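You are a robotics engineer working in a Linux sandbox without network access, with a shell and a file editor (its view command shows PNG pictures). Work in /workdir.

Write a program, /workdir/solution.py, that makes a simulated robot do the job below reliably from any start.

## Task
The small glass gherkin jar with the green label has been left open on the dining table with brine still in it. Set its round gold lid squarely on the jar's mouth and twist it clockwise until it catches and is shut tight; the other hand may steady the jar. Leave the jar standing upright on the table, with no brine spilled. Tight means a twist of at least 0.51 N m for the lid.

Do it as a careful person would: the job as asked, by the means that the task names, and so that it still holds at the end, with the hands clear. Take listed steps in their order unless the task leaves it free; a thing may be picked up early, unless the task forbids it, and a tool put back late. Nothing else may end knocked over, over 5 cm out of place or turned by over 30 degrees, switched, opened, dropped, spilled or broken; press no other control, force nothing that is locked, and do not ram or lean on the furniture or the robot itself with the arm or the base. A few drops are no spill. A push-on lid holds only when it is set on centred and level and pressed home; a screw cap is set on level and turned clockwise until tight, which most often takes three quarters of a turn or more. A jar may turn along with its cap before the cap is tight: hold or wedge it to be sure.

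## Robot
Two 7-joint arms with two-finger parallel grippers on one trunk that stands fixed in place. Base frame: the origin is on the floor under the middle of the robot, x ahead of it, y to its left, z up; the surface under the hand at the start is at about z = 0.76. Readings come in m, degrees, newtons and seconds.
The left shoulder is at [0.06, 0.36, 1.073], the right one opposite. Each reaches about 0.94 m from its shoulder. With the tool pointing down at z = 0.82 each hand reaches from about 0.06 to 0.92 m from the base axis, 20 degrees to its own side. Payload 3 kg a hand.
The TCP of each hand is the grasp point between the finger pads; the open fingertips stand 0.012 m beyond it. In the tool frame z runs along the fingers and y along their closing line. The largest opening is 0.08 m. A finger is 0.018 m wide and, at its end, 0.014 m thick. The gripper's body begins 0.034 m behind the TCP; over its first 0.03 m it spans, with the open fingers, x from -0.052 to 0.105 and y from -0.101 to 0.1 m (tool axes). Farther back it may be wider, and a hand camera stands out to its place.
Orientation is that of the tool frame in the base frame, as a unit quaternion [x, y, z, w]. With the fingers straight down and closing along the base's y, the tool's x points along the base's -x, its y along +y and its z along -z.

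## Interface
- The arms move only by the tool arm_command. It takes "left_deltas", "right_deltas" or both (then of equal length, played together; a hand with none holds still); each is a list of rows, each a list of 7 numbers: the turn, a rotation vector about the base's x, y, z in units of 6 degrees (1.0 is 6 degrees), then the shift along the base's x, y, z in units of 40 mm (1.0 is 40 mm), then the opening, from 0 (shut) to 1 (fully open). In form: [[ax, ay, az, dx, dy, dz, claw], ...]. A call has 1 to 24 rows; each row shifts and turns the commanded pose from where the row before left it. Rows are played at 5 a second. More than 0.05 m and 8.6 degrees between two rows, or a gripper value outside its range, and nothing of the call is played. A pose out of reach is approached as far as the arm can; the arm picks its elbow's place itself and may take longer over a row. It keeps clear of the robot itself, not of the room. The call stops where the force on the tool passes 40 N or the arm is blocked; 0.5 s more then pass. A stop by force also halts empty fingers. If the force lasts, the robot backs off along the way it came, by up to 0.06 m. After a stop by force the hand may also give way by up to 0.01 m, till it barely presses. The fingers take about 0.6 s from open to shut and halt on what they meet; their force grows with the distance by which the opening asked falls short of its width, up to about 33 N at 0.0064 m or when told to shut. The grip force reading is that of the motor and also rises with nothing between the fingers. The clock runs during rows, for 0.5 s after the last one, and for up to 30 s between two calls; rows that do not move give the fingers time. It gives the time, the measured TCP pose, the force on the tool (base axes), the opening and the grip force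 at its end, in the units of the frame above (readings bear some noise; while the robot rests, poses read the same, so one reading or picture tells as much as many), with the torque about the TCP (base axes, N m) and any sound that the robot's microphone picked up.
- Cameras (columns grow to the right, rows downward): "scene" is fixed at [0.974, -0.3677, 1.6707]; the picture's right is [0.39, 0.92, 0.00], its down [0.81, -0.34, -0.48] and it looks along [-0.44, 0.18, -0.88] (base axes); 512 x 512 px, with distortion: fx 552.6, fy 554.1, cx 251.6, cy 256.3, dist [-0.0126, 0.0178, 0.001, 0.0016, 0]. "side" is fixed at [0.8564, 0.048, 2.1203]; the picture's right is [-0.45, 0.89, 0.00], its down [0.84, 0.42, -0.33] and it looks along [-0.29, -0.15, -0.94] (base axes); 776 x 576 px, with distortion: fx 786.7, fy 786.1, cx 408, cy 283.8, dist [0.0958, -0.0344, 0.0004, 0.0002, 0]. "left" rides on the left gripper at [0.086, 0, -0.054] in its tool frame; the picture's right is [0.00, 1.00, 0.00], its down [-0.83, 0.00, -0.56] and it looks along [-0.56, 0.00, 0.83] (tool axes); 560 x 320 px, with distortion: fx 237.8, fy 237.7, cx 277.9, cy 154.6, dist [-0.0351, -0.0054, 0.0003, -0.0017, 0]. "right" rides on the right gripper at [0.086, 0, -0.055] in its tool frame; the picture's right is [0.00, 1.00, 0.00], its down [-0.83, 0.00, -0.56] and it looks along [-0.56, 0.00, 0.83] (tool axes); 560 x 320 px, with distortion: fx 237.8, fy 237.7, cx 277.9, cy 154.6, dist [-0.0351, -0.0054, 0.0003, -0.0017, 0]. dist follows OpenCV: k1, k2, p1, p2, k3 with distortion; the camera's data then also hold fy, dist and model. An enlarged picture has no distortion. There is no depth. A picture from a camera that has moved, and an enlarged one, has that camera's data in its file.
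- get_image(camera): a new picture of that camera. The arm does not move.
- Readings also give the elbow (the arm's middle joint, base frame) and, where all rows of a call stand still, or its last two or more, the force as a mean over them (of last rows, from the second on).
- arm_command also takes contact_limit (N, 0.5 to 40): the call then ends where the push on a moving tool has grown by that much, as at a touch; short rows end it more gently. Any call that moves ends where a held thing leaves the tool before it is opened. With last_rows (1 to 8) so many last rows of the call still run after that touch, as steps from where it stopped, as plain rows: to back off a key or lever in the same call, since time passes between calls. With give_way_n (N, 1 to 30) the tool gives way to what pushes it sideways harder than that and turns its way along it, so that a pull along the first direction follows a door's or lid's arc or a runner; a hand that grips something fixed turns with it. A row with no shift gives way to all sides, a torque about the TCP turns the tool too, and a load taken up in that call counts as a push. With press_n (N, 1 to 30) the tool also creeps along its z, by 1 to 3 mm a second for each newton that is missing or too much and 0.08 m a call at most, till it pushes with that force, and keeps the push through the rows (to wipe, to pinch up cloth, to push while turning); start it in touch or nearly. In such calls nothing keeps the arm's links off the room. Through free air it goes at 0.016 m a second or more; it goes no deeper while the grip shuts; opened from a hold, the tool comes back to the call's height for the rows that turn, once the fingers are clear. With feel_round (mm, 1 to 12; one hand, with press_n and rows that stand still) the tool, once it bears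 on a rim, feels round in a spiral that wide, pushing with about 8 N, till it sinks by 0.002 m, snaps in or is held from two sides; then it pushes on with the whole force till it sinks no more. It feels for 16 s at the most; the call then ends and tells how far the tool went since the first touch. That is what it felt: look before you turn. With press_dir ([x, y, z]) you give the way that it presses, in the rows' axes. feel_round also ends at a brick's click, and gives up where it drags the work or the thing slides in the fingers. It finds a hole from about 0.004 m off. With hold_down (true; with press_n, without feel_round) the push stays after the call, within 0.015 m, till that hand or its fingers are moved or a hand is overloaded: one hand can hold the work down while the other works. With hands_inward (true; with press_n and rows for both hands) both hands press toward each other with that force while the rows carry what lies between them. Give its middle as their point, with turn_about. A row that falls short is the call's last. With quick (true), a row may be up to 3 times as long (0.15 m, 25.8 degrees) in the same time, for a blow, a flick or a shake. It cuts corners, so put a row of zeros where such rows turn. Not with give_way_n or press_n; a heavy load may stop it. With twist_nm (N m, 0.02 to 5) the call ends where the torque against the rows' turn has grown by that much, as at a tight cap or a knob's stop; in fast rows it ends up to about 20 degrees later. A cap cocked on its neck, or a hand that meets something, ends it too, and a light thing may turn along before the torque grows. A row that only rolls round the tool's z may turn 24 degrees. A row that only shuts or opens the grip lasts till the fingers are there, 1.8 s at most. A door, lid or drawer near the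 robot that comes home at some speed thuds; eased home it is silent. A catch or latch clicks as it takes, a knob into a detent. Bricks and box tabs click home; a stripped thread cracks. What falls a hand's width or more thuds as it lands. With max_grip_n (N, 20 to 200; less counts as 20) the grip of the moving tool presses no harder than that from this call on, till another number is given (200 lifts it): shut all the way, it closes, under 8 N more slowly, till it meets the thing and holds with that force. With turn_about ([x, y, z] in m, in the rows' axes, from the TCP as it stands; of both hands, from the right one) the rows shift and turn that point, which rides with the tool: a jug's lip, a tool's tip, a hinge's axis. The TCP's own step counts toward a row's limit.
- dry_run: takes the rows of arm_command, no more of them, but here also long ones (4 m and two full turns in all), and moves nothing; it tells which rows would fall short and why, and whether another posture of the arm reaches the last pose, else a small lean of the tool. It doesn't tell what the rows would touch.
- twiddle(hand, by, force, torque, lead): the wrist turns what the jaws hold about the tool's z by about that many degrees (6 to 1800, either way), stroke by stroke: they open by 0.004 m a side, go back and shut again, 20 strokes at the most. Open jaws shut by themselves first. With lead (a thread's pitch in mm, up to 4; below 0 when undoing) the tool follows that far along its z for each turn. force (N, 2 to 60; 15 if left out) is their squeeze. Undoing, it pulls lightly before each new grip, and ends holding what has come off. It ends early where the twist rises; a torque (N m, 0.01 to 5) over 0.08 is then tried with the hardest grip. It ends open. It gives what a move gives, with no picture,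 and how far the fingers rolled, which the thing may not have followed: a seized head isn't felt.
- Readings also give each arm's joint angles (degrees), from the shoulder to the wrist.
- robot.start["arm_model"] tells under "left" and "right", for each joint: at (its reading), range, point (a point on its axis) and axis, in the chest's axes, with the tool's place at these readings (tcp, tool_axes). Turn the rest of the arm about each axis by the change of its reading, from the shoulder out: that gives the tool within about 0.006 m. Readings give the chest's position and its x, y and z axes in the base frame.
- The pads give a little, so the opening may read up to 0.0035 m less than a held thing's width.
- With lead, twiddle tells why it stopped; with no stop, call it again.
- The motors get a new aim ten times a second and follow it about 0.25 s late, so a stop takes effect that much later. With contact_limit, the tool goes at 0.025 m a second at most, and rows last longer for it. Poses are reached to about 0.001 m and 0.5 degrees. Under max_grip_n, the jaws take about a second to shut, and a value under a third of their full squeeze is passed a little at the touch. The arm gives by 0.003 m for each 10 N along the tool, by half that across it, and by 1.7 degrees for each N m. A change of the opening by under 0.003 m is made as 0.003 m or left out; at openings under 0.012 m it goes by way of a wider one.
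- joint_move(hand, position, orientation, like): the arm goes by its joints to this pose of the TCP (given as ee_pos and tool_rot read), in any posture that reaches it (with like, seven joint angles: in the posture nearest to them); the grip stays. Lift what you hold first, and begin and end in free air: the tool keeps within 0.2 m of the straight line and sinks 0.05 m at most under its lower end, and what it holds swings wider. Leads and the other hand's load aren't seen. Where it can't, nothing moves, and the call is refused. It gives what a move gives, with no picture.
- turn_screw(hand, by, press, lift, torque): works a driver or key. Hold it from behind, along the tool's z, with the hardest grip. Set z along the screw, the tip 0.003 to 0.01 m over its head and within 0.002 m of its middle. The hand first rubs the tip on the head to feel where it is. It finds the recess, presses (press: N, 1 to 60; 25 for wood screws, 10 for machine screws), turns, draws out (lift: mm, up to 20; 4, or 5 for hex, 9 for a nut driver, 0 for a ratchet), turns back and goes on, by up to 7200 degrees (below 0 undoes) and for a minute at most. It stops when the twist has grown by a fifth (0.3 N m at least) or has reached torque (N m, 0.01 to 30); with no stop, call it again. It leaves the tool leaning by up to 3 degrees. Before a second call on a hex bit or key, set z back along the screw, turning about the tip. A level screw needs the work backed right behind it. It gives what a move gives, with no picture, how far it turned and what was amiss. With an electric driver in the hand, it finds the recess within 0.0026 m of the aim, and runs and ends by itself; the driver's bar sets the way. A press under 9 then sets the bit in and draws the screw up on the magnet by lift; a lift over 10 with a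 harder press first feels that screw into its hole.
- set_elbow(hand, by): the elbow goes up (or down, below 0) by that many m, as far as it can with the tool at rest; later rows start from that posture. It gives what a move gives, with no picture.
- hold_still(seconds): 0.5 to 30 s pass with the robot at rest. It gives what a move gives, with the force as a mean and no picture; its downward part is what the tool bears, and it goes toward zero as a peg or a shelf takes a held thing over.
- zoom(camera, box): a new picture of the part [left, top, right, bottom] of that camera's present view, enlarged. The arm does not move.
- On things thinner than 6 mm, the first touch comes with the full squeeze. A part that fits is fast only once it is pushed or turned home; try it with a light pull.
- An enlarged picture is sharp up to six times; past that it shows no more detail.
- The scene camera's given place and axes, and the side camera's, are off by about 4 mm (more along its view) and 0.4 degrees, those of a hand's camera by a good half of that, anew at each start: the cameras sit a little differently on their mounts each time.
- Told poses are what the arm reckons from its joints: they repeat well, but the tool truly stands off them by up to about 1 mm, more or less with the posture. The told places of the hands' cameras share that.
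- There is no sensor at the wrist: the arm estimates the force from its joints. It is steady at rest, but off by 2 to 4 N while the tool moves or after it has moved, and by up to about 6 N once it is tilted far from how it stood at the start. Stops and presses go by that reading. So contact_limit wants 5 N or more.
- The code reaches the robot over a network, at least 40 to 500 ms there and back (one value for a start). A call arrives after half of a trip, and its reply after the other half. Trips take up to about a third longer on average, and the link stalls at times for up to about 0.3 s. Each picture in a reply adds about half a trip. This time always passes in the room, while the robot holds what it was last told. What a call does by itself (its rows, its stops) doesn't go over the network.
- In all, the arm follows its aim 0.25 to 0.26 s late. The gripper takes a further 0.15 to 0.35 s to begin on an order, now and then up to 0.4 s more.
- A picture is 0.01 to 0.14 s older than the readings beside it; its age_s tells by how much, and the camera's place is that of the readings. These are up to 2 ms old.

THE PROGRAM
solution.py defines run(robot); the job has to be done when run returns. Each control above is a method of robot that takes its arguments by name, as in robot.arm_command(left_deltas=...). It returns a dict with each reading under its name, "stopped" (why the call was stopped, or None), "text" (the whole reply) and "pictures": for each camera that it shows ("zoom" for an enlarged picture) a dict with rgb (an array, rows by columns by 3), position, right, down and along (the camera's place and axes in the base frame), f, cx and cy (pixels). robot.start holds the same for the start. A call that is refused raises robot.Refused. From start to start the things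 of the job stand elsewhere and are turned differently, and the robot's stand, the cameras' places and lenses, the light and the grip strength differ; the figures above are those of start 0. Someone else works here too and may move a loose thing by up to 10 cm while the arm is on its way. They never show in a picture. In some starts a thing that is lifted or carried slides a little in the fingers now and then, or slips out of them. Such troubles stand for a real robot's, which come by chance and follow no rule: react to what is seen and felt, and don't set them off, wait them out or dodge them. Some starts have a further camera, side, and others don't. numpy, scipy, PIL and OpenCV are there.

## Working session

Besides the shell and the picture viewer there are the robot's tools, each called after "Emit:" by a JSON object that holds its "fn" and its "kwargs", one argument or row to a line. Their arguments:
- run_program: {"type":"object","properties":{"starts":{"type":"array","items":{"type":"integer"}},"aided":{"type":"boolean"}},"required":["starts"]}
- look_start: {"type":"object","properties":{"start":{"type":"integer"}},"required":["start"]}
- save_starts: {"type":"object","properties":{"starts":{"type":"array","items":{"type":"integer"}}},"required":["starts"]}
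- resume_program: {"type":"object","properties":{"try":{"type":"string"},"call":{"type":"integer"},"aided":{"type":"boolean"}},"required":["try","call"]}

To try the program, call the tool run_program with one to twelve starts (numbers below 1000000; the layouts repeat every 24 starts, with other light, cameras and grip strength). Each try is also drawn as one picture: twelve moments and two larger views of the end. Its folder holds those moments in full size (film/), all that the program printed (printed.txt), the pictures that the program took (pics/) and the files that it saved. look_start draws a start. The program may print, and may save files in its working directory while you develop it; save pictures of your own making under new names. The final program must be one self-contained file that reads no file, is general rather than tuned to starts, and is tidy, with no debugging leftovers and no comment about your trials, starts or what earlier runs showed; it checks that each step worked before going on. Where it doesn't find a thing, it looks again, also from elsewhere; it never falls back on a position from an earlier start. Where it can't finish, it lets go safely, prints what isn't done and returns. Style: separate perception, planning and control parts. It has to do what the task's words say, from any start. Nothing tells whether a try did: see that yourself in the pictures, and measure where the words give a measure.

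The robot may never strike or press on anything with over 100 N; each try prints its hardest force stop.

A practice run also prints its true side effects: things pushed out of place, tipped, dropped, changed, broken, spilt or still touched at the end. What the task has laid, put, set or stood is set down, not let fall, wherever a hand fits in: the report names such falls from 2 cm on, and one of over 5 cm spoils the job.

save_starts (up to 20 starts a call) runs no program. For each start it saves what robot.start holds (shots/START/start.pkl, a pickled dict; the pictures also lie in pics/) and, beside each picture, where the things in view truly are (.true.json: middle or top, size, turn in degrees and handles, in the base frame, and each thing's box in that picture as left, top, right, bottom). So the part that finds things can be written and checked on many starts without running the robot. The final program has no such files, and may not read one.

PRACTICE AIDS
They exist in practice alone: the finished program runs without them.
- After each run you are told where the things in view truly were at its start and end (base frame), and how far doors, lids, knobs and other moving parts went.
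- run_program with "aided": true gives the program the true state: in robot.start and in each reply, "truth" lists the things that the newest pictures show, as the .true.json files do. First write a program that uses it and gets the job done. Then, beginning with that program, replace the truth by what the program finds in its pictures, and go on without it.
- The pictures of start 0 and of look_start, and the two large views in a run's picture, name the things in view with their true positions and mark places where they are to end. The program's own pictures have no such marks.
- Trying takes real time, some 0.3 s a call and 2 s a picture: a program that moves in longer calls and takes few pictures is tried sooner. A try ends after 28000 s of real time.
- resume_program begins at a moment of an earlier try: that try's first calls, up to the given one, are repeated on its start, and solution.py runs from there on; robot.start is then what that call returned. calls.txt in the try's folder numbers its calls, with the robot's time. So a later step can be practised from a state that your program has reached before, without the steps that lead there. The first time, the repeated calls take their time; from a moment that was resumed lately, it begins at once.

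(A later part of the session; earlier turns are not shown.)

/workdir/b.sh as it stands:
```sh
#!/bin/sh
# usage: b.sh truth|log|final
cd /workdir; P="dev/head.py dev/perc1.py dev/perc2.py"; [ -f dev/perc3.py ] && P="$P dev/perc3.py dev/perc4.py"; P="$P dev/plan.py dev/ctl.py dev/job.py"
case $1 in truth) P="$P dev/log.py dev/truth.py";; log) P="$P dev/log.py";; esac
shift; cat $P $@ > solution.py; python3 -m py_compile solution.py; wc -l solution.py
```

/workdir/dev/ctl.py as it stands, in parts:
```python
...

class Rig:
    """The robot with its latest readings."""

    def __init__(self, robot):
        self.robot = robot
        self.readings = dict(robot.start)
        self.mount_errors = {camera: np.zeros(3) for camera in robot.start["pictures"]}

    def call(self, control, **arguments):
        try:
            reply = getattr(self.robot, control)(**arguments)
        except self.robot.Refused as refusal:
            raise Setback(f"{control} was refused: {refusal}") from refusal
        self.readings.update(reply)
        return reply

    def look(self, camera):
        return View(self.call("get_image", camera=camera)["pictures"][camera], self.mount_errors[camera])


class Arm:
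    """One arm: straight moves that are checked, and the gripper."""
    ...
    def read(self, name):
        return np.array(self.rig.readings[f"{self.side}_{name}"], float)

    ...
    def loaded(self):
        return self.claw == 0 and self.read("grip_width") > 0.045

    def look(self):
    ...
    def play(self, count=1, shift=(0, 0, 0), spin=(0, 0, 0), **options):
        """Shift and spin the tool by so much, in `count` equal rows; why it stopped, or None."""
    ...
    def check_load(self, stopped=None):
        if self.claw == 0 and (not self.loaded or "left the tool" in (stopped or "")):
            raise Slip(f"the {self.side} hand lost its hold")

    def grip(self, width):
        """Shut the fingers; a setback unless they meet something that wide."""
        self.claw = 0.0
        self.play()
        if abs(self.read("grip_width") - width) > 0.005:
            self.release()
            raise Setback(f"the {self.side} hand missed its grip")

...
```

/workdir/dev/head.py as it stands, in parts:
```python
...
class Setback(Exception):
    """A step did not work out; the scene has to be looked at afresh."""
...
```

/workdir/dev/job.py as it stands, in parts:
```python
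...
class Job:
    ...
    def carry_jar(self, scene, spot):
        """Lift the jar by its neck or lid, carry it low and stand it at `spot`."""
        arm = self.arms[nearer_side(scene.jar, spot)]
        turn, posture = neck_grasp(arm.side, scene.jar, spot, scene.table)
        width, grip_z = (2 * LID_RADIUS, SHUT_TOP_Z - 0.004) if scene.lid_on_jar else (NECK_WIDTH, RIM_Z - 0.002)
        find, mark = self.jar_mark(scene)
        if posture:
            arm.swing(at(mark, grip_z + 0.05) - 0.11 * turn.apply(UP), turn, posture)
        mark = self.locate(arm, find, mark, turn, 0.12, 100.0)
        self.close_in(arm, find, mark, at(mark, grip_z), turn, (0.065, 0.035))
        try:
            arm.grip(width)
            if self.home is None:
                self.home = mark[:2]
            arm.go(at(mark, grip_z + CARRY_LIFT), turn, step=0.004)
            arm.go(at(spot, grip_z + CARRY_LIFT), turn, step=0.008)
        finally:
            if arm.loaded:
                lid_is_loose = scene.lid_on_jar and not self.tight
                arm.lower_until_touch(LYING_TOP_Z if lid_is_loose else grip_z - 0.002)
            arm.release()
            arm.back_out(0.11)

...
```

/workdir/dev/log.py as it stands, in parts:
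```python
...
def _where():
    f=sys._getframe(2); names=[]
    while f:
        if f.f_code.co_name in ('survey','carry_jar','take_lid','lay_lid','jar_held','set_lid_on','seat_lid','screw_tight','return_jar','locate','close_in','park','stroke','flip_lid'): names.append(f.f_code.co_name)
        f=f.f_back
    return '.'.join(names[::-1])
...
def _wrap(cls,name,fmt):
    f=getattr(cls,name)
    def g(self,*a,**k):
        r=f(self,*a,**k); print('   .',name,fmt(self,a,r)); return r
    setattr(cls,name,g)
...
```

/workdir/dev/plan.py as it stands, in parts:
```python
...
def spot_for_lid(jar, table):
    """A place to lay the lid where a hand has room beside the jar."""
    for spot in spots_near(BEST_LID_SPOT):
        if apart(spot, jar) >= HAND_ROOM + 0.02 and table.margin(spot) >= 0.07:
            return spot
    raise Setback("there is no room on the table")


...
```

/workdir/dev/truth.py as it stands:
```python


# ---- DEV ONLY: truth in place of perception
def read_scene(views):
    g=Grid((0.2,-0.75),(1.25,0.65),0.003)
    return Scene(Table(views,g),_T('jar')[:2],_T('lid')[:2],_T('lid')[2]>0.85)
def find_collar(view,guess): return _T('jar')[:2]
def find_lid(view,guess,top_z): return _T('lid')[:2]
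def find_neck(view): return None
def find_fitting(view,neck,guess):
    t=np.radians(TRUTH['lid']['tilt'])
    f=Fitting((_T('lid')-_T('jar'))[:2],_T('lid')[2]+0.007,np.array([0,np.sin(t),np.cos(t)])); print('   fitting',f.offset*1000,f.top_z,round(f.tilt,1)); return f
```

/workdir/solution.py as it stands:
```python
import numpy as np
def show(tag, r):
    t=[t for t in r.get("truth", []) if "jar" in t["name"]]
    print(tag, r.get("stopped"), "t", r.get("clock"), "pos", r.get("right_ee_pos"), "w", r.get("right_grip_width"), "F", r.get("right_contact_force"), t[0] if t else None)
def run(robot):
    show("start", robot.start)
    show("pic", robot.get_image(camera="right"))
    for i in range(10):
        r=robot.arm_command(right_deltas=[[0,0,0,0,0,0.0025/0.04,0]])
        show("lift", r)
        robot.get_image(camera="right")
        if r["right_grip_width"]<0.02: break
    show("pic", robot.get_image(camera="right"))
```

Emit:
{"fn": "resume_program", "kwargs": {
  "try": "025_start115",
  "call": 17,
  "aided": true
}}

```text
start 115: the program ran to its end; ended at 36 s after 22 calls; force stops 0; side effects: finished jar is still touched; picture: runs/027_start115/film.png
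truly, at the start (base frame, m): finished gherkins jar middle [0.732, -0.179, 0.814], turned 165.0 degrees; lid middle [0.573, 0.092, 0.767], turned -45.0 degrees
truly, at the end (base frame, m): finished gherkins jar middle [0.732, -0.178, 0.828], turned 164.0 degrees; lid middle [0.573, 0.092, 0.767], turned -45.0 degrees
z': [0.76, 0.869]}
lift None t 24.5 pos [0.7314, -0.179, 0.8683] w 0.0551 F [-0.6, 0.3, -1.2] {'name': 'finished gherkins jar', 'centre': [0.733, -0.178, 0.814], 'size': [0.072, 0.072, 0.108], 'yaw': 165.0, 'tilt': 1, 'foot_top_z': [0.76, 0.869]}
lift None t 25.5 pos [0.7314, -0.1791, 0.8698] w 0.0551 F [-0.5, 0.9, -4.0] {'name': 'finished gherkins jar', 'centre': [0.732, -0.178, 0.816], 'size': [0.072, 0.072, 0.108], 'yaw': 165.0, 'tilt': 1, 'foot_top_z': [0.762, 0.871]}
lift None t 26.6 pos [0.7319, -0.1788, 0.8725] w 0.0551 F [-0.5, -0.4, -4.9] {'name': 'finished gherkins jar', 'centre': [0.733, -0.178, 0.819], 'size': [0.072, 0.072, 0.108], 'yaw': 165.0, 'tilt': 1, 'foot_top_z': [0.764, 0.873]}
lift None t 28.3 pos [0.7319, -0.1789, 0.877] w 0.0547 F [0.5, 1.7, 1.6] {'name': 'finished gherkins jar', 'centre': [0.732, -0.178, 0.814], 'size': [0.072, 0.072, 0.108], 'yaw': 165.0, 'tilt': 0, 'foot_top_z': [0.76, 0.868]}
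lift None t 30.1 pos [0.732, -0.1788, 0.8769] w 0.0547 F [-0.7, 0.7, -4.0] {'name': 'finished gherkins jar', 'centre': [0.732, -0.178, 0.814], 'size': [0.072, 0.072, 0.108], 'yaw': 164.0, 'tilt': 0, 'foot_top_z': [0.76, 0.868]}
lift None t 31.2 pos [0.7324, -0.179, 0.8806] w 0.0547 F [-0.9, -0.4, -4.8] {'name': 'finished gherkins jar', 'centre': [0.732, -0.178, 0.817], 'size': [0.072, 0.072, 0.108], 'yaw': 164.0, 'tilt': 0, 'foot_top_z': [0.763, 0.872]}
lift None t 32.2 pos [0.7315, -0.1789, 0.8827] w 0.0547 F [-0.8, -0.9, -3.8] {'name': 'finished gherkins jar', 'centre': [0.732, -0.178, 0.82], 'size': [0.072, 0.072, 0.108], 'yaw': 164.0, 'tilt': 0, 'foot_top_z': [0.766, 0.874]}
lift None t 33.2 pos [0.7318, -0.179, 0.8867] w 0.0547 F [0.2, -0.8, -4.8] {'name': 'finished gherkins jar', 'centre': [0.732, -0.178, 0.823], 'size': [0.072, 0.072, 0.108], 'yaw': 164.0, 'tilt': 0, 'foot_top_z': [0.769, 0.878]}
lift None t 34.3 pos [0.732, -0.179, 0.8888] w 0.0547 F [0.6, 0.6, -5.5] {'name': 'finished gherkins jar', 'centre': [0.732, -0.178, 0.826], 'size': [0.072, 0.072, 0.108], 'yaw': 164.0, 'tilt': 0, 'foot_top_z': [0.771, 0.88]}
lift None t 35.3 pos [0.7323, -0.1787, 0.8908] w 0.0547 F [-0.4, 0.3, -5.7] {'name': 'finished gherkins jar', 'centre': [0.732, -0.178, 0.828], 'size': [0.072, 0.072, 0.108], 'yaw': 164.0, 'tilt': 0, 'foot_top_z': [0.773, 0.882]}
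pic None t None pos None w None F None {'name': 'finished gherkins jar', 'centre': [0.732, -0.178, 0.828], 'size': [0.072, 0.072, 0.108], 'yaw': 164.0, 'tilt': 0, 'foot_top_z': [0.773, 0.882]}
```

```bash
cd /workdir && cat > dev/x_slip.py <<'EOF'
import numpy as np
from scipy.spatial.transform import Rotation
def show(tag, r):
    t=[t for t in r.get("truth", []) if "jar" in t["name"]]
    print(tag, r.get("stopped"), "t", r.get("clock"), "pos", r.get("right_ee_pos"), "w", r.get("right_grip_width"), "gf", r.get("right_grip_force"), "F", r.get("right_contact_force"), r.get("sound"), (t[0]["centre"], t[0]["yaw"], t[0]["tilt"]) if t else None)
def run(robot):
    show("start", robot.start)
    rot=Rotation.from_quat(robot.start["right_tool_rot"]); z=rot.apply([0,0,1.0]); out=np.array([z[0],z[1],0]); out/=np.linalg.norm(out)
    if UPRIGHT or SHIFT:
        spin=np.cross(out,[0,0,-1.0])*UPRIGHT
        show("adj", robot.arm_command(right_deltas=[[*map(float,spin/6/5),*map(float,out*SHIFT/0.04/5),1.0]]*5))
    show("grip", robot.arm_command(right_deltas=[[0,0,0,0,0,0,CLAW]]))
    r=robot.arm_command(right_deltas=[[0,0,0,0,0,0.023/0.04/6,CLAW]]*6)
    show("lift", r)
    robot.get_image(camera="right")
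    show("still", robot.hold_still(seconds=1.0))
EOF
(echo "CLAW, UPRIGHT, SHIFT = 0.053/0.08, 0, 0"; cat dev/x_slip.py) > solution.py
```

```text
(no output)
```

Emit:
{"fn": "resume_program", "kwargs": {
  "try": "025_start115",
  "call": 16,
  "aided": true
}}

```text
start 115: the program ran to its end; ended at 27 s after 4 calls; force stops 0; side effects: none; picture: runs/028_start115/film.png
truly, at the start (base frame, m): finished gherkins jar middle [0.732, -0.179, 0.814], turned 165.0 degrees; lid middle [0.573, 0.092, 0.767], turned -45.0 degrees
truly, at the end (base frame, m): finished gherkins jar middle [0.733, -0.179, 0.814], turned 166.0 degrees; lid middle [0.573, 0.092, 0.767], turned -45.0 degrees
start None t 21.7 pos [0.7315, -0.1791, 0.8658] w 0.0799 gf 0.1 F [-0.1, 0.2, -1.3] None ([0.732, -0.179, 0.814], 165.0, 0)
grip None t 23.1 pos [0.7311, -0.1791, 0.8672] w 0.0558 gf 18.9 F [-1.8, 0.2, 0.6] None ([0.732, -0.178, 0.814], 165.0, 0)
lift stopped in row 6 (right hand): the held thing left the tool; the commanded pose is now the measured one t 24.7 pos [0.7317, -0.1788, 0.8879] w 0.0526 gf 0.1 F [-0.7, -0.1, -1.2] None ([0.733, -0.179, 0.814], 166.0, 0)
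still None t 26.5 pos [0.7318, -0.1787, 0.8876] w 0.0526 gf 0.1 F [0.0, 0.5, -1.4] None ([0.733, -0.179, 0.814], 166.0, 0)
```

```bash
cd /workdir && (echo "CLAW, UPRIGHT, SHIFT = 0.0, 25, 0"; cat dev/x_slip.py) > solution.py
```

```text
(no output)
```

Emit:
{"fn": "resume_program", "kwargs": {
  "try": "025_start115",
  "call": 16,
  "aided": true
}}

```text
start 115: the program ran to its end; ended at 29 s after 5 calls; force stops 0; side effects: none; picture: runs/029_start115/film.png
truly, at the start (base frame, m): finished gherkins jar middle [0.732, -0.179, 0.814], turned 165.0 degrees; lid middle [0.573, 0.092, 0.767], turned -45.0 degrees
truly, at the end (base frame, m): finished gherkins jar middle [0.732, -0.179, 0.814], turned 165.0 degrees; lid middle [0.573, 0.092, 0.767], turned -45.0 degrees
start None t 21.7 pos [0.7315, -0.1791, 0.8658] w 0.0799 gf 0.1 F [-0.1, 0.2, -1.3] None ([0.732, -0.179, 0.814], 165.0, 0)
adj None t 23.4 pos [0.7318, -0.1791, 0.8661] w 0.0799 gf 0.1 F [0.3, 0.2, -0.2] None ([0.732, -0.179, 0.814], 165.0, 0)
grip None t 25.1 pos [0.7315, -0.1793, 0.8667] w 0.0554 gf 24.7 F [0.5, 0.0, -0.4] None ([0.732, -0.179, 0.814], 165.0, 0)
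lift stopped in row 6 (right hand): the held thing left the tool; the commanded pose is now the measured one t 27.0 pos [0.7323, -0.1793, 0.8888] w 0.0144 gf 0.1 F [0.0, -0.3, -1.3] None ([0.732, -0.179, 0.814], 165.0, 0)
still None t 28.8 pos [0.7322, -0.1793, 0.8888] w 0.0 gf 19.5 F [0.2, -0.4, -1.1] None ([0.732, -0.179, 0.814], 165.0, 0)
```

```bash
cd /workdir && (echo "CLAW, UPRIGHT, SHIFT = 0.0, 0, 0"; cat dev/x_slip.py) > solution.py
```

```text
(no output)
```

Emit:
{"fn": "resume_program", "kwargs": {
  "try": "025_start115",
  "call": 16,
  "aided": true
}}

```text
start 115: the program ran to its end; ended at 27 s after 4 calls; force stops 0; side effects: finished jar is still touched; picture: runs/030_start115/film.png
truly, at the start (base frame, m): finished gherkins jar middle [0.732, -0.179, 0.814], turned 165.0 degrees; lid middle [0.573, 0.092, 0.767], turned -45.0 degrees
truly, at the end (base frame, m): finished gherkins jar middle [0.733, -0.178, 0.835], turned 165.0 degrees; lid middle [0.573, 0.092, 0.767], turned -45.0 degrees
start None t 21.7 pos [0.7315, -0.1791, 0.8658] w 0.0799 gf 0.1 F [-0.1, 0.2, -1.3] None ([0.732, -0.179, 0.814], 165.0, 0)
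grip None t 23.4 pos [0.7316, -0.1791, 0.8682] w 0.0551 gf 24.4 F [-1.9, 0.0, 2.1] None ([0.733, -0.178, 0.814], 165.0, 1)
lift None t 25.3 pos [0.7319, -0.1793, 0.8886] w 0.0551 gf 25.2 F [-0.8, 1.5, -4.9] None ([0.733, -0.178, 0.835], 165.0, 1)
still None t 27.1 pos [0.7319, -0.1792, 0.8886] w 0.0551 gf 24.5 F [-0.8, 1.5, -4.7] None ([0.733, -0.178, 0.835], 165.0, 1)
```

```bash
cd /workdir && cat > solution.py <<'EOF'
import numpy as np
def run(robot):
    c=0.053/0.08
    robot.arm_command(right_deltas=[[0,0,0,0,0,0,c]])
    r=robot.arm_command(right_deltas=[[0,0,0.5,0,0,0,c]]*20); print(r["stopped"])
    robot.arm_command(right_deltas=[[0,0,0,0,0,0,1]])
    robot.arm_command(right_deltas=[[0,0,0,0,0,0.4,1]]*6)
EOF
grep -h "grip_force\|stroke" runs/024_start10[0-3]/printed.txt | head -50
```

```text
   . stroke 66 -0.06 F [0. 0. 8.]
   . stroke 132 0.10 F [-3.  3.  8.]
   . stroke 198 0.15 F [ 2. -1.  1.]
   . stroke 264 0.70 F [ 0. -1.  1.]
   . stroke 280 0.94 F [-1. -0.  1.]
   . stroke 282 0.89 F [ 1. -1.  1.]
   . stroke 66 0.06 F [-1.  2.  7.]
   . stroke 133 0.06 F [-1.  2.  5.]
   . stroke 199 -0.04 F [-1.  1.  2.]
   . stroke 264 0.68 F [1. 1. 0.]
   . stroke 268 0.94 F [-1.  1.  4.]
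   . stroke 66 0.00 F [-2.  1.  5.]
   . stroke 132 0.02 F [-5.  3.  7.]
   . stroke 198 0.08 F [-1. -1. -0.]
   . stroke 264 0.74 F [-2.  0. -0.]
   . stroke 268 0.89 F [-5. -0.  1.]
   . stroke 66 -0.02 F [-5.  3.  7.]
   . stroke 132 0.02 F [-4.  2.  5.]
   . stroke 198 0.11 F [-2. -1.  1.]
   . stroke 263 0.76 F [-0.  1. -0.]
   . stroke 265 0.86 F [-1.  0. -0.]
```

Emit:
{"fn": "resume_program", "kwargs": {
  "try": "025_start115",
  "call": 16,
  "aided": true
}}

```text
start 115: the program ran to its end; ended at 31 s after 4 calls; force stops 0; side effects: none; picture: runs/031_start115/film.png
truly, at the start (base frame, m): finished gherkins jar middle [0.732, -0.179, 0.814], turned 165.0 degrees; lid middle [0.573, 0.092, 0.767], turned -45.0 degrees
truly, at the end (base frame, m): finished gherkins jar middle [0.733, -0.178, 0.814], turned -135.0 degrees; lid middle [0.573, 0.092, 0.767], turned -45.0 degrees
None
```

```bash
cd /workdir && python3 - <<'EOF'
import re
p='dev/ctl.py'; s=open(p).read()
s=s.replace('''        return self.claw == 0 and self.read("grip_width") > 0.045
''','''        return self.read("grip_width") > max(self.claw * FULL_OPENING + 0.001, 0.045)
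''')
s=s.replace('''        if self.claw == 0 and (not self.loaded''','''        if self.claw < 1 and (not self.loaded''')
s=s.replace('''    def grip(self, width):
        """Shut the fingers; a setback unless they meet something that wide."""
        self.claw = 0.0
        self.play()
        if abs(self.read("grip_width") - width) > 0.005:
''','''    def grip(self, width, gently=False):
        """Shut the fingers; a setback unless they meet something that wide.

        A gentle grip aims only a little under the width, so that the fingers
        cannot follow through and squeeze out sideways a thing that slips.
        """
        self.claw = (width - 0.003) / FULL_OPENING if gently else 0.0
        self.play()
        if not self.loaded or abs(self.read("grip_width") - width) > 0.005:
''')
s=s.replace('''class Rig:''','''FULL_OPENING = 0.08


class Rig:''')
open(p,'w').write(s)
p='dev/job.py'; s=open(p).read()
s=s.replace("            arm.grip(width)\n","            arm.grip(width, gently=True)\n")
open(p,'w').write(s)
EOF
cat dev/log.py; tail -5 dev/perc1.py | cat -A | cut -c1-80; head -5 dev/perc2.py | cat -A | cut -c1-80
```

```text
# ---- DEV ONLY: logging wrapper
import pickle, sys, warnings
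warnings.simplefilter('ignore'); np.set_printoptions(precision=4, suppress=True, linewidth=200)
TRUTH={}; _N=[0]
def _note(rep):
    for t in rep.get('truth') or []: TRUTH['jar' if 'jar' in t['name'] else t['name']]=t
def _T(k): return np.array(TRUTH[k]['centre'])
def _where():
    f=sys._getframe(2); names=[]
    while f:
        if f.f_code.co_name in ('survey','carry_jar','take_lid','lay_lid','jar_held','set_lid_on','seat_lid','screw_tight','return_jar','locate','close_in','park','stroke','flip_lid'): names.append(f.f_code.co_name)
        f=f.f_back
    return '.'.join(names[::-1])
_call=Rig.call
def _logged(self,control,**kw):
    rep=_call(self,control,**kw); old={k:_T(k) for k in TRUTH}; _note(rep); w=_where()
    ex=[l[:220] for l in rep['text'].split('\n') if not l.startswith(('left_','right_','chest','clock','hardest press','stops so far')) and 'joints allow' not in l and 'changed by as much' not in l and 'torque grew' not in l]
    if ex and control!='get_image': print('   ! t%.0f'%rep['clock'],w,ex)
    if control=='get_image':
        _N[0]+=1; c=kw['camera']; p=dict(rep['pictures'][c]); p['png']=cv2.imencode('.png',np.asarray(p.pop('rgb'))[:,:,::-1])[1]
        pickle.dump({'pic':p,'cam':c,'where':w,'truth':dict(TRUTH),'read':{k:v for k,v in self.readings.items() if k not in('pictures','arm_model','truth')}},open('p%03d_%s_%s.pkl'%(_N[0],c,w),'wb'))
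        ch=[(k,_T(k),round(TRUTH[k]['tilt'],1)) for k in TRUTH if k not in old or np.linalg.norm(_T(k)-old[k])>0.0015]
        if ch: print('   p%d t%.0f'%(_N[0],rep['clock']),w,*ch,'L',np.array(rep['left_ee_pos']))
    return rep
Rig.call=_logged
_run=run
def run(robot):
    _note(robot.start); print(*[(k,_T(k)) for k in TRUTH]); _run(robot)
def _wrap(cls,name,fmt):
    f=getattr(cls,name)
    def g(self,*a,**k):
        r=f(self,*a,**k); print('   .',name,fmt(self,a,r)); return r
    setattr(cls,name,g)
def _err(p,find):
    k='lid' if find is find_lid else 'jar'
    return ((p[:2]-_T(k)[:2])*1000).round(1) if k in TRUTH else p
_wrap(Job,'locate',lambda s,a,r:'%s %s err %s mount %s j7 %d'%(a[0].side,a[1].__name__,_err(r,a[1]),(s.rig.mount_errors[a[0].side]*1000).round(1),a[0].read('joint angles')[6]))
_wrap(Job,'fitting',lambda s,a,r:'%s z %.4f tilt %.1f'%((r.offset*1000).round(1),r.top_z,r.tilt))
_wrap(Job,'stroke',lambda s,a,r:'%.0f %.2f F %s'%(s.turned+r[0],r[1],s.twister.read('contact_force').round(0)))
_wrap(Job,'survey',lambda s,a,r:'jar %s lid %s on %s'%(_err(r.jar,find_collar),_err(r.lid,find_lid),r.lid_on_jar))
_sight=Job.sight
def _s(view,find,expected,tol):
    p=find(view,expected)
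    if p is None or (tol<0.02 and apart(p,expected)>0.005): print('   . sight',_where(),None if p is None else ((p-expected)*1000).round(1))
    return _sight(view,lambda *a:p,expected,tol)
Job.sight=staticmethod(_s)
    other = 1 - grid.lay(view, view.wood, LABEL_Z)$
    body = grid.mean(other, 0.0, 0.034)$
    beside = np.sort([grid.mean(other, 0.042, 0.065, angle, 30) for angle in ran
    return np.clip(body - beside[:3].mean(axis=0), 0, 1) * (0.2 + 0.8 * label)$
$
$
$
class Table:$
    """The outline of the table top, from where the pictures show wood."""$
$
```

```bash
cd /workdir && python3 - <<'EOF'
p='dev/perc1.py'; s=open(p).read().rstrip('\n')+'\n'; open(p,'w').write(s)
EOF
cat > dev/faults.py <<'EOF'

# ---- DEV ONLY: fault injection
_F=Counter()
def _once(name,n=1):
    _F[name]+=1
    if _F[name]==n: print('   FAULT',name); return True
    return False
_sv=Job.survey
def _survey(self):
    s=_sv(self)
    if _once('jar moved'): s.jar=s.jar+np.array([-0.05,0.06])
    return s
Job.survey=_survey
_lc=Job.locate
def _locate(self,arm,find,guess,*a):
    w=_where()
    if 'take_lid' in w and 'set_lid_on' in w and _once('lid moved early'): guess=guess+np.array([0.05,0.05,0])
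    p=_lc(self,arm,find,guess,*a)
    if w.endswith('jar_held') and _once('jar moved late'): p=p+np.array([0.03,-0.03,0])
    if 'take_lid' in w and 'set_lid_on' in w and _once('lid moved late'): p=p+np.array([-0.02,0.025,0])
    return p
Job.locate=_locate
_st=Job.seat_lid
def _seat(self,jar):
    _st(self,jar)
    if _once('seat'): raise Setback('injected')
Job.seat_lid=_seat
_sk=Job.stroke
def _stroke(self):
    if _once('stroke',2): raise Setback('injected')
    return _sk(self)
Job.stroke=_stroke
_ne=next_errand
def next_errand(scene):
    if _once('lid errand',2): return 'lid', spot_for_lid(scene.jar,scene.table)
    return _ne(scene)
EOF
./b.sh log dev/faults.py
```

```text
1091 solution.py
```

Emit:
{"fn": "run_program", "kwargs": {
  "starts": [115,110,121,119],
  "aided": true
}}

```text
start 115: the program ran to its end; ended at 581 s after 379 calls; force stops 0; side effects: none; picture: runs/032_start115/film.png
truly, at the start (base frame, m): finished gherkins jar middle [0.732, -0.179, 0.814], turned 165.0 degrees; lid middle [0.573, 0.092, 0.767], turned -45.0 degrees
truly, at the end (base frame, m): finished gherkins jar middle [0.732, -0.179, 0.814], turned 153.0 degrees; lid middle [0.732, -0.179, 0.864], turned 3.0 degrees
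k: the left hand lost its hold.
   . survey jar [-1. -1.] lid [0. 2.] on False
   . locate right find_collar err [-0.1  0. ] mount [-2.4  0.  -4.6] j7 1
   . survey jar [0. 2.] lid [0. 2.] on False
   . locate right find_collar err [0.7 0.5] mount [-3.5 -0.5 -4.3] j7 -15
   FAULT jar moved late
   . sight jar_held [-29.6  28.7   1.6]
Setback: a thing is not where it was seen before.
   . survey jar [0. 0.] lid [0. 2.] on False
   . locate right find_collar err [ 0.6 -0.5] mount [-3.2  0.6 -4.4] j7 -14
   FAULT lid moved early
   . sight set_lid_on.take_lid.locate None
Setback: a thing is not where it was seen before.
   . survey jar [0. 0.] lid [0. 2.] on False
   . locate right find_collar err [0.6 0. ] mount [-3.3  0.2 -3.9] j7 -15
   . locate left find_lid err [-0.1  0.1] mount [-1.3  0.7 -3.1] j7 -41
   FAULT lid moved late
   . sight set_lid_on.take_lid.close_in [ 19.8 -24.   -0.5]
Setback: a thing is not where it was seen before.
   . survey jar [0. 1.] lid [0. 2.] on False
   . locate right find_collar err [0.3 0.5] mount [-3.5 -0.  -4.1] j7 -14
   . locate left find_lid err [-0. -0.] mount [-1.   0.7 -3.5] j7 -43
   . fitting [1.1 1.6] z 0.8911 tilt 0.8
   . fitting [-0.1 -0.1] z 0.8865 tilt 0.7
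   . fitting [0.3 0.1] z 0.8744 tilt 0.5
   FAULT seat
Setback: injected.
   . survey jar [0. 2.] lid [3. 0.] on False
   . locate right find_collar err [0.2 0.3] mount [-3.7 -0.1 -3.5] j7 -14
   . locate left find_lid err [0.8 0.9] mount [-1.3  0.9 -4. ] j7 -51
   . fitting [-0.1  0.5] z 0.8889 tilt 1.1
   . fitting [ 0.  -0.1] z 0.8862 tilt 0.7
   . fitting [0.1 0.1] z 0.8745 tilt 0.5
   . locate left find_lid err [0.4 1.6] mount [-0.7 -0.4 -5.7] j7 -14
   . stroke 66 0.09 F [-2. -1.  7.]
   FAULT stroke
Setback: injected.
   . survey jar [-2. -2.] lid [-2. -2.] on True
   . locate right find_lid err [0.2 0.1] mount [-3.  -1.1 -5.3] j7 -16
   . sight jar_held [-1.3 -5.   2.8]
   . fitting [-0. -0.] z 0.8742 tilt 0.7
   . locate left find_lid err [0.6 0.9] mount [-1.2 -0.8 -5.7] j7 -21
   . stroke 132 0.14 F [-4.  2.  7.]
   . stroke 198 -0.14 F [-0. -1. -2.]
   . stroke 262 0.63 F [-0.  2. -1.]
   . stroke 305 0.94 F [ 2.  2. -1.]
   . stroke 324 1.01 F [ 2.  4. -1.]
   . stroke 329 0.93 F [ 3.  2. -1.]
   . fitting [2.  3.8] z 0.8723 tilt 0.9
   . survey jar [-3. -3.] lid [-3. -3.] on True
   . locate right find_lid err [-1.2 -0.6] mount [-2.7 -0.9 -5.7] j7 40
   . survey jar [ 2. -1.] lid [ 2. -1.] on True
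The jar is shut tight and stands in its place.

start 110: the program ran to its end; ended at 564 s after 356 calls; force stops 0; side effects: none; picture: runs/032_start110/film.png
truly, at the start (base frame, m): finished gherkins jar middle [0.751, -0.097, 0.814], turned -137.0 degrees; lid middle [0.573, 0.092, 0.767], turned -45.0 degrees
truly, at the end (base frame, m): finished gherkins jar middle [0.755, -0.094, 0.814], turned -144.0 degrees
ount [-0.5  0.1 -4.2] j7 5
Setback: the right hand lost its hold.
   . survey jar [-2. -1.] lid [-4. -1.] on False
   . locate right find_collar err [ 0.5 -0. ] mount [-0.3 -0.2 -3.3] j7 4
Setback: the right hand lost its hold.
   . survey jar [-2. -2.] lid [-4. -1.] on False
   . locate right find_collar err [0.3 0.1] mount [-0.2 -0.2 -3.4] j7 5
Setback: the right hand lost its hold.
   . survey jar [-1. -2.] lid [-4. -1.] on False
   . locate right find_collar err [ 0.2 -0.3] mount [-0.3 -0.  -3.3] j7 4
Setback: the right hand lost its hold.
   . survey jar [-2.  0.] lid [-4. -1.] on False
   . locate right find_collar err [-0.4  0.2] mount [-0.6  0.1 -3.6] j7 4
Setback: the right hand lost its hold.
   . survey jar [0. 0.] lid [-4. -1.] on False
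   . locate right find_collar err [ 0.1 -0.8] mount [-0.4  0.1 -3.2] j7 4
Setback: the right hand lost its hold.
   . survey jar [0. 0.] lid [-4. -1.] on False
   . locate right find_collar err [ 0.1 -0.5] mount [-0.5  0.  -3. ] j7 4
Setback: the right hand lost its hold.
   . survey jar [0. 0.] lid [-4. -1.] on False
   . locate right find_collar err [-0.1  0.2] mount [-0.7  0.1 -3.3] j7 4
Setback: the right hand lost its hold.
   . survey jar [-1.  0.] lid [-4. -1.] on False
   . locate right find_collar err [-0.4  0.3] mount [-0.8  0.3 -4.6] j7 4
Setback: the right hand lost its hold.
   . survey jar [-2. -1.] lid [-4. -1.] on False
   . locate right find_collar err [0.4 0.1] mount [-0.7  0.2 -4.1] j7 4
Setback: the right hand lost its hold.
   . survey jar [ 0. -1.] lid [-4. -1.] on False
   . locate right find_collar err [ 0.5 -0.3] mount [-0.5  0.4 -4.3] j7 4
Setback: the right hand lost its hold.
   . survey jar [-2. -2.] lid [-4. -1.] on False
   . locate right find_collar err [ 0.  -0.5] mount [-0.6  0.2 -4.1] j7 4
   ! t499 carry_jar ['stopped in row 5 (right hand): the held thing left the tool; the commanded pose is now the measured one']
Setback: the right hand lost its hold.
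   . survey jar [-1. -1.] lid [-4. -1.] on False
   . locate right find_collar err [0.3 0.6] mount [-0.9  0.4 -4.9] j7 4
   ! t528 carry_jar ['stopped in row 6 (right hand): the held thing left the tool; the commanded pose is now the measured one']
Setback: the right hand lost its hold.
   . survey jar [-3. -1.] lid [-4. -1.] on False
   . locate right find_collar err [-0.   0.1] mount [-0.5  0.4 -4.7] j7 4
Setback: the right hand lost its hold.
   . survey jar [-1. -1.] lid [-4. -1.] on False
Not done: the lid is not on tight.

start 121: the program ran to its end; ended at 992 s after 587 calls; force stops 0; side effects: none; picture: runs/032_start121/film.png
truly, at the start (base frame, m): finished gherkins jar middle [0.626, -0.518, 0.814], turned 127.0 degrees; lid middle [0.47, 0.01, 0.767], turned -90.0 degrees
truly, at the end (base frame, m): finished gherkins jar middle [0.625, -0.51, 0.814], turned 125.0 degrees; lid middle [0.625, -0.51, 0.865], turned -16.0 degrees
 False
   . locate right find_collar err [ 0.  -0.8] mount [-0.3  2.1 -0.6] j7 -45
Setback: the right hand lost its hold.
   . survey jar [ 3. -1.] lid [ 2. -1.] on False
   . locate right find_collar err [-0.4 -1.1] mount [-0.4  2.1 -1.5] j7 -45
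   . survey jar [ 1. -1.] lid [ 2. -1.] on False
   . locate right find_collar err [-0.5  0. ] mount [-0.   2.8 -1.8] j7 -13
   FAULT jar moved late
   . sight jar_held [-28.2  28.6   3.5]
Setback: a thing is not where it was seen before.
   . survey jar [ 0. -1.] lid [ 2. -1.] on False
   . locate right find_collar err [-0.9  0. ] mount [-0.2  2.8 -1.3] j7 -13
   FAULT lid moved early
   . sight set_lid_on.take_lid.locate None
Setback: a thing is not where it was seen before.
   . survey jar [ 1. -1.] lid [ 2. -1.] on False
   . locate right find_collar err [0.1 0.1] mount [-0.1  2.9 -2.1] j7 -13
   . locate left find_lid err [0.8 1.1] mount [-0.2 -2.4 -4.5] j7 -53
   FAULT lid moved late
   . sight set_lid_on.take_lid.close_in [ 19.4 -24.6  -1.7]
Setback: a thing is not where it was seen before.
   . survey jar [1. 1.] lid [ 2. -1.] on False
   . locate right find_collar err [-0.5  0.7] mount [-0.1  3.1 -0.9] j7 -13
   . locate left find_lid err [0.6 1.4] mount [-0.4 -2.3 -4. ] j7 -53
   . fitting [ 1.2 -0.7] z 0.8893 tilt 1.1
   . fitting [ 0.1 -0.1] z 0.8860 tilt 1.1
   . fitting [-0.1  0.1] z 0.8745 tilt 0.6
   FAULT seat
Setback: injected.
   . survey jar [-1.  0.] lid [ 2. -4.] on False
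   . locate right find_collar err [-0.7  0.1] mount [-0.3  2.9 -1.5] j7 -13
   . locate left find_lid err [0.7 0.3] mount [-0.3 -2.3 -5. ] j7 -54
   . fitting [-0.3  0. ] z 0.8907 tilt 1.1
   . fitting [ 0.4 -0.3] z 0.8745 tilt 0.4
   . locate left find_lid err [1.2 1.3] mount [ 0.1 -3.9 -6. ] j7 -14
   . stroke 66 0.01 F [-4. -3.  6.]
   FAULT stroke
Setback: injected.
   . survey jar [6. 8.] lid [6. 8.] on True
   . locate right find_lid err [ 0.7 -0.4] mount [ 0.4  1.4 -3.3] j7 -14
   . sight jar_held [-0.8 -5.8  3.9]
   . fitting [0.  0.2] z 0.8738 tilt 0.5
   . locate left find_lid err [0.1 0.6] mount [-0.1 -4.  -5.7] j7 -21
   . stroke 132 -0.04 F [-6.  1.  6.]
   . stroke 199 0.22 F [-2. -1. -0.]
   . stroke 263 0.68 F [-2.  1.  1.]
   . stroke 271 0.89 F [-4. -0.  1.]
   . fitting [0.  0.1] z 0.8718 tilt 0.4
   . survey jar [8. 7.] lid [8. 7.] on True
   . locate right find_lid err [-0.6  1.8] mount [ 0.6  1.9 -1.5] j7 -54
   . survey jar [-2.  6.] lid [-2.  6.] on True
The jar is shut tight and stands in its place.

start 119: the program ran to its end; ended at 611 s after 408 calls; force stops 0; side effects: none; picture: runs/032_start119/film.png
truly, at the start (base frame, m): finished gherkins jar middle [0.865, 0.055, 0.814], turned -4.0 degrees; lid middle [0.643, 0.021, 0.767], turned -45.0 degrees
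truly, at the end (base frame, m): finished gherkins jar middle [0.868, 0.054, 0.814], turned -12.0 degrees
  . sight set_lid_on.take_lid.locate None
Setback: a thing is not where it was seen before.
   . survey jar [ 0. -1.] lid [-2.  2.] on False
   . locate right find_collar err [ 0.4 -0.1] mount [-0.2  1.3  2.4] j7 -24
   . locate left find_lid err [-1.8  0.1] mount [-0.4 -1.3 -0. ] j7 -60
   FAULT lid moved late
   . sight set_lid_on.take_lid.close_in [ 20.4 -23.   -0.4]
Setback: a thing is not where it was seen before.
   . survey jar [ 0. -1.] lid [-2. -1.] on False
   . locate right find_collar err [ 0.5 -0.3] mount [0.1 0.9 1.3] j7 -23
   . locate left find_lid err [-1.2  0.5] mount [-0.9 -1.2 -1.7] j7 -61
   . fitting [-0.1 -1.3] z 0.8908 tilt 0.9
   . fitting [0.1 0.3] z 0.8859 tilt 0.9
   . fitting [-0.2 -0.5] z 0.8744 tilt 1.0
   FAULT seat
Setback: injected.
   . survey jar [-1. -3.] lid [-3. -3.] on False
   . locate right find_collar err [-0. -0.] mount [0.2 0.8 2.3] j7 -23
   . locate left find_lid err [-1.2  0.1] mount [-0.7 -1.  -2.3] j7 -55
   . fitting [1.4 0.4] z 0.8907 tilt 0.3
   . fitting [ 0.2 -0.2] z 0.8855 tilt 0.2
   . fitting [-0.2 -0.5] z 0.8746 tilt 0.6
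   . locate left find_lid err [-0.7  1.3] mount [-0.7 -2.1 -3.9] j7 -9
   . stroke 66 0.07 F [2. 0. 6.]
   FAULT stroke
Setback: injected.
   . survey jar [-2. -5.] lid [-2. -5.] on True
   . locate right find_lid err [-0.7  0.1] mount [-0.3 -0.1 -0.1] j7 -25
   . sight jar_held [-0.3 -5.3  4.2]
   . fitting [-0.1 -0.5] z 0.8734 tilt 0.8
   . locate left find_lid err [-0.7  0.3] mount [-0.6 -2.5 -3.6] j7 -15
   . stroke 132 0.16 F [0. 1. 6.]
   . stroke 198 0.12 F [-0. -2.  1.]
   . stroke 264 0.60 F [-2. -2. -0.]
   . stroke 271 0.87 F [-1. -2. -0.]
   . fitting [-0.2 -0.1] z 0.8712 tilt 0.6
   . survey jar [-1. -4.] lid [-1. -4.] on True
   . locate left find_lid err [-2.1  1.4] mount [-0.8 -2.3 -4.6] j7 30
   ! t538 return_jar.carry_jar ['stopped in row 6 (left hand): the held thing left the tool; the commanded pose is now the measured one']
Setback: the left hand lost its hold.
   . survey jar [-2. -4.] lid [-2. -4.] on True
   . locate left find_lid err [-2.4 -0. ] mount [-0.5 -2.3 -4.2] j7 30
   ! t566 return_jar.carry_jar ['stopped in row 4 (left hand): the held thing left the tool; the commanded pose is now the measured one']
Setback: the left hand lost its hold.
   . survey jar [-3. -5.] lid [-3. -5.] on True
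   . locate left find_lid err [-2.6  1.4] mount [-0.6 -2.2 -4.8] j7 29
   . survey jar [-2. -3.] lid [-2. -3.] on True
The jar is shut tight and stands in its place.
```

```bash
cd /workdir && for s in 110 121 115 119; do echo == $s; grep -n "lost\|left the tool\|FAULT\|missed" runs/032_start$s/printed.txt | cut -c1-110 | head -50; done; sed -n 30,75p runs/032_start110/calls.txt | tr '\n' ';'; ls runs/032_start110 | head -30
```

```text
== 110
3:   FAULT jar moved
7:   FAULT lid errand
11:Setback: the right hand lost its hold.
14:Setback: the right hand lost its hold.
17:Setback: the right hand lost its hold.
20:Setback: the right hand lost its hold.
23:Setback: the right hand lost its hold.
26:Setback: the right hand lost its hold.
29:Setback: the right hand lost its hold.
32:Setback: the right hand lost its hold.
35:Setback: the right hand lost its hold.
38:Setback: the right hand lost its hold.
41:Setback: the right hand lost its hold.
44:Setback: the right hand lost its hold.
47:Setback: the right hand lost its hold.
50:Setback: the right hand lost its hold.
53:   ! t499 carry_jar ['stopped in row 5 (right hand): the held thing left the tool; the commanded pose is no
54:Setback: the right hand lost its hold.
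57:   ! t528 carry_jar ['stopped in row 6 (right hand): the held thing left the tool; the commanded pose is no
58:Setback: the right hand lost its hold.
61:Setback: the right hand lost its hold.
== 121
3:   FAULT jar moved
7:   FAULT lid errand
11:Setback: the right hand lost its hold.
14:Setback: the right hand lost its hold.
17:Setback: the right hand lost its hold.
20:Setback: the right hand lost its hold.
23:Setback: the right hand lost its hold.
26:Setback: the right hand lost its hold.
29:Setback: the right hand lost its hold.
32:Setback: the right hand lost its hold.
35:Setback: the right hand lost its hold.
38:Setback: the right hand lost its hold.
41:Setback: the right hand lost its hold.
44:Setback: the right hand lost its hold.
49:   FAULT jar moved late
54:   FAULT lid moved early
60:   FAULT lid moved late
69:   FAULT seat
78:   FAULT stroke
== 115
3:   FAULT jar moved
7:   FAULT lid errand
9:   ! t47 lay_lid ['stopped in row 7 (left hand): the held thing left the tool; the commanded pose is now the
10:Setback: the left hand lost its hold.
15:   FAULT jar moved late
20:   FAULT lid moved early
26:   FAULT lid moved late
35:   FAULT seat
45:   FAULT stroke
== 119
3:   FAULT jar moved
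5:   ! t21 lay_lid ['stopped in row 6 (left hand): the held thing left the tool; the commanded pose is now the
6:Setback: the left hand lost its hold.
8:   FAULT lid errand
10:   ! t45 lay_lid ['stopped in row 6 (left hand): the held thing left the tool; the commanded pose is now th
11:Setback: the left hand lost its hold.
14:   ! t71 carry_jar ['stopped in row 6 (left hand): the held thing left the tool; the commanded pose is now 
15:Setback: the left hand lost its hold.
20:   FAULT jar moved late
25:   FAULT lid moved early
31:   FAULT lid moved late
40:   FAULT seat
50:   FAULT stroke
64:   ! t538 return_jar.carry_jar ['stopped in row 6 (left hand): the held thing left the tool; the commanded 
65:Setback: the left hand lost its hold.
68:   ! t566 return_jar.carry_jar ['stopped in row 4 (left hand): the held thing left the tool; the commanded 
69:Setback: the left hand lost its hold.
30 51.2 s arm_command;31 56.8 s arm_command;32 62.3 s arm_command;33 67.4 s arm_command;34 68.8 s arm_command;35 70.9 s arm_command;36 73.3 s joint_move;37 73.5 s get_image;38 73.9 s get_image;39 74.3 s get_image;40 74.7 s get_image;41 81.3 s arm_command;42 81.6 s get_image;43 85.5 s arm_command;44 85.8 s get_image;45 87.3 s arm_command;46 87.5 s get_image;47 89.9 s arm_command;48 90.2 s get_image;49 92.5 s arm_command;50 93.6 s arm_command;51 95.6 s arm_command;52 97.5 s arm_command;53 98.9 s arm_command;54 100.8 s arm_command;55 103.2 s joint_move;56 103.4 s get_image;57 103.8 s get_image;58 104.4 s get_image;59 104.8 s get_image;60 111.2 s arm_command;61 111.4 s get_image;62 115.4 s arm_command;63 115.6 s get_image;64 117.2 s arm_command;65 117.5 s get_image;66 119.9 s arm_command;67 120.1 s get_image;68 122.5 s arm_command;69 123.8 s arm_command;70 125.8 s arm_command;71 127.2 s arm_command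;72 129.1 s arm_command;73 131.4 s joint_move;74 131.7 s get_image;75 132.1 s get_image;calls.txt
film
film.png
p001_scene_survey.pkl
p002_right_survey.pkl
p003_left_survey.pkl
p004_side_survey.pkl
p005_right_carry_jar.locate.pkl
p006_scene_survey.pkl
p007_right_survey.pkl
p008_left_survey.pkl
p009_side_survey.pkl
p010_left_survey.pkl
p011_right_survey.pkl
p012_left_take_lid.locate.pkl
p013_left_take_lid.locate.pkl
p014_left_take_lid.close_in.pkl
p015_scene_survey.pkl
p016_right_survey.pkl
p017_left_survey.pkl
p018_side_survey.pkl
p019_right_carry_jar.locate.pkl
p020_right_carry_jar.locate.pkl
p021_right_carry_jar.close_in.pkl
p022_right_carry_jar.close_in.pkl
p023_scene_survey.pkl
p024_right_survey.pkl
p025_left_survey.pkl
p026_side_survey.pkl
p027_right_carry_jar.locate.pkl
```

```bash
cd /workdir && cat > solution.py <<'EOF'
def show(tag, r):
    t=[t for t in r.get("truth", []) if "jar" in t["name"]]
    print(tag, r.get("stopped"), "t", r.get("clock"), "pos", r.get("right_ee_pos"), "w", r.get("right_grip_width"), "gf", r.get("right_grip_force"), "F", r.get("right_contact_force"), (t[0]["centre"], t[0]["yaw"], t[0]["tilt"]) if t else None)
def run(robot):
    show("start", robot.start)
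    show("lift", robot.arm_command(right_deltas=[[0,0,0,0,0,0.023/0.04/6,0.053/0.08]]*6))
    show("still", robot.hold_still(seconds=1.0))
    for i in range(5):
        show("carry", robot.arm_command(right_deltas=[[0,0,0,-0.2,0,0,0.053/0.08]]*3))
EOF
```

```text
(no output)
```

Emit:
{"fn": "resume_program", "kwargs": {
  "try": "032_start110",
  "call": 69,
  "aided": true
}}

```text
start 110: the program ran to its end; ended at 135 s after 7 calls; force stops 0; side effects: finished jar is still touched; picture: runs/033_start110/film.png
truly, at the start (base frame, m): finished gherkins jar middle [0.751, -0.097, 0.814], turned -137.0 degrees; lid middle [0.573, 0.092, 0.767], turned -45.0 degrees
truly, at the end (base frame, m): finished gherkins jar middle [0.631, -0.097, 0.833], turned -144.0 degrees; lid middle [0.561, 0.16, 0.767], turned -46.0 degrees
start None t 123.8 pos [0.7519, -0.0977, 0.8672] w 0.056 gf 20.9 F [-0.8, -2.8, 2.7] ([0.751, -0.098, 0.814], -144.0, 0)
lift None t 125.8 pos [0.7515, -0.0977, 0.8886] w 0.0532 gf 42.3 F [-0.9, -1.0, -3.2] ([0.751, -0.097, 0.832], -144.0, 0)
still None t 127.6 pos [0.7515, -0.0977, 0.8886] w 0.0532 gf 42.1 F [-1.0, -0.8, -3.1] ([0.751, -0.097, 0.832], -144.0, 0)
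carry None t 128.9 pos [0.727, -0.098, 0.8883] w 0.0532 gf 42.8 F [0.9, -0.9, -1.3] ([0.726, -0.098, 0.832], -144.0, 0)
carry None t 130.3 pos [0.7034, -0.0979, 0.8884] w 0.0532 gf 42.9 F [0.5, -0.7, -2.6] ([0.703, -0.098, 0.832], -144.0, 0)
carry None t 131.7 pos [0.6795, -0.0975, 0.8891] w 0.0532 gf 42.4 F [1.1, -1.3, -2.5] ([0.679, -0.097, 0.832], -144.0, 0)
carry None t 133.0 pos [0.6554, -0.0981, 0.889] w 0.0532 gf 41.9 F [0.7, -0.9, -1.5] ([0.655, -0.098, 0.832], -144.0, 0)
carry None t 134.4 pos [0.6325, -0.0977, 0.8889] w 0.0532 gf 42.2 F [0.2, -1.7, -3.5] ([0.632, -0.097, 0.832], -144.0, 0)
```

```bash
cd /workdir && python3 - <<'EOF'
p='dev/ctl.py'; s=open(p).read()
s=s.replace('''        return self.read("grip_width") > max(self.claw * FULL_OPENING + 0.001, 0.045)
''','''        return self.claw < 1 and self.read("grip_width") > 0.045 and self.read("grip_force") > 6
''')
open(p,'w').write(s)
p='dev/log.py'; s=open(p).read()
s+='''_wrap(Arm,'grip',lambda s,a,r:'%s w %.4f f %.1f'%(s.side,s.read('grip_width'),s.read('grip_force'))) if 0 else None
_gr=Arm.grip
def _grip(self,width,gently=False):
    _gr(self,width,gently)
    if gently or self.side=='right': print('   . grip',self.side,gently,self.read('grip_width'),self.read('grip_force'))
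Arm.grip=_grip
_cl=Arm.check_load
def _check(self,stopped=None):
    try: _cl(self,stopped)
    except Slip: print('   . lost',self.read('grip_width'),self.read('grip_force'),self.position); raise
Arm.check_load=_check
'''
open(p,'w').write(s)
EOF
./b.sh log; grep -n "p[0-9]* t" runs/032_start115/printed.txt | head -5; sed -n 1,14p runs/032_start115/printed.txt | cut -c1-200;  sed -n 1,16p runs/032_start119/printed.txt | cut -c1-200
```

```text
1066 solution.py
('jar', array([ 0.732, -0.179,  0.814])) ('lid', array([0.573, 0.092, 0.767]))
   . survey jar [-1. -1.] lid [2. 1.] on False
   FAULT jar moved
   . sight carry_jar.locate None
Setback: a thing is not where it was seen before.
   . survey jar [-1. -1.] lid [-1.  1.] on False
   FAULT lid errand
   . locate left find_lid err [-0.2  0.6] mount [-1.1  0.8 -2. ] j7 32
   ! t47 lay_lid ['stopped in row 7 (left hand): the held thing left the tool; the commanded pose is now the measured one']
Setback: the left hand lost its hold.
   . survey jar [-1. -1.] lid [0. 2.] on False
   . locate right find_collar err [-0.1  0. ] mount [-2.4  0.  -4.6] j7 1
   . survey jar [0. 2.] lid [0. 2.] on False
   . locate right find_collar err [0.7 0.5] mount [-3.5 -0.5 -4.3] j7 -15
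('jar', array([0.865, 0.055, 0.814])) ('lid', array([0.643, 0.021, 0.767]))
   . survey jar [ 1. -2.] lid [-2.  0.] on False
   FAULT jar moved
   . locate left find_lid err [-1.7  1.4] mount [-1.4 -0.9  0.6] j7 33
   ! t21 lay_lid ['stopped in row 6 (left hand): the held thing left the tool; the commanded pose is now the measured one']
Setback: the left hand lost its hold.
   . survey jar [ 1. -2.] lid [-2.  1.] on False
   FAULT lid errand
   . locate left find_lid err [-1.4  0.7] mount [-1.1 -1.1 -0.3] j7 33
   ! t45 lay_lid ['stopped in row 6 (left hand): the held thing left the tool; the commanded pose is now the measured one']
Setback: the left hand lost its hold.
   . survey jar [ 1. -2.] lid [ 1. -1.] on False
   . locate left find_collar err [-1.6  0.9] mount [-0.9 -1.9 -1.3] j7 12
   ! t71 carry_jar ['stopped in row 6 (left hand): the held thing left the tool; the commanded pose is now the measured one']
Setback: the left hand lost its hold.
   . survey jar [ 1. -2.] lid [ 1. -1.] on False
```

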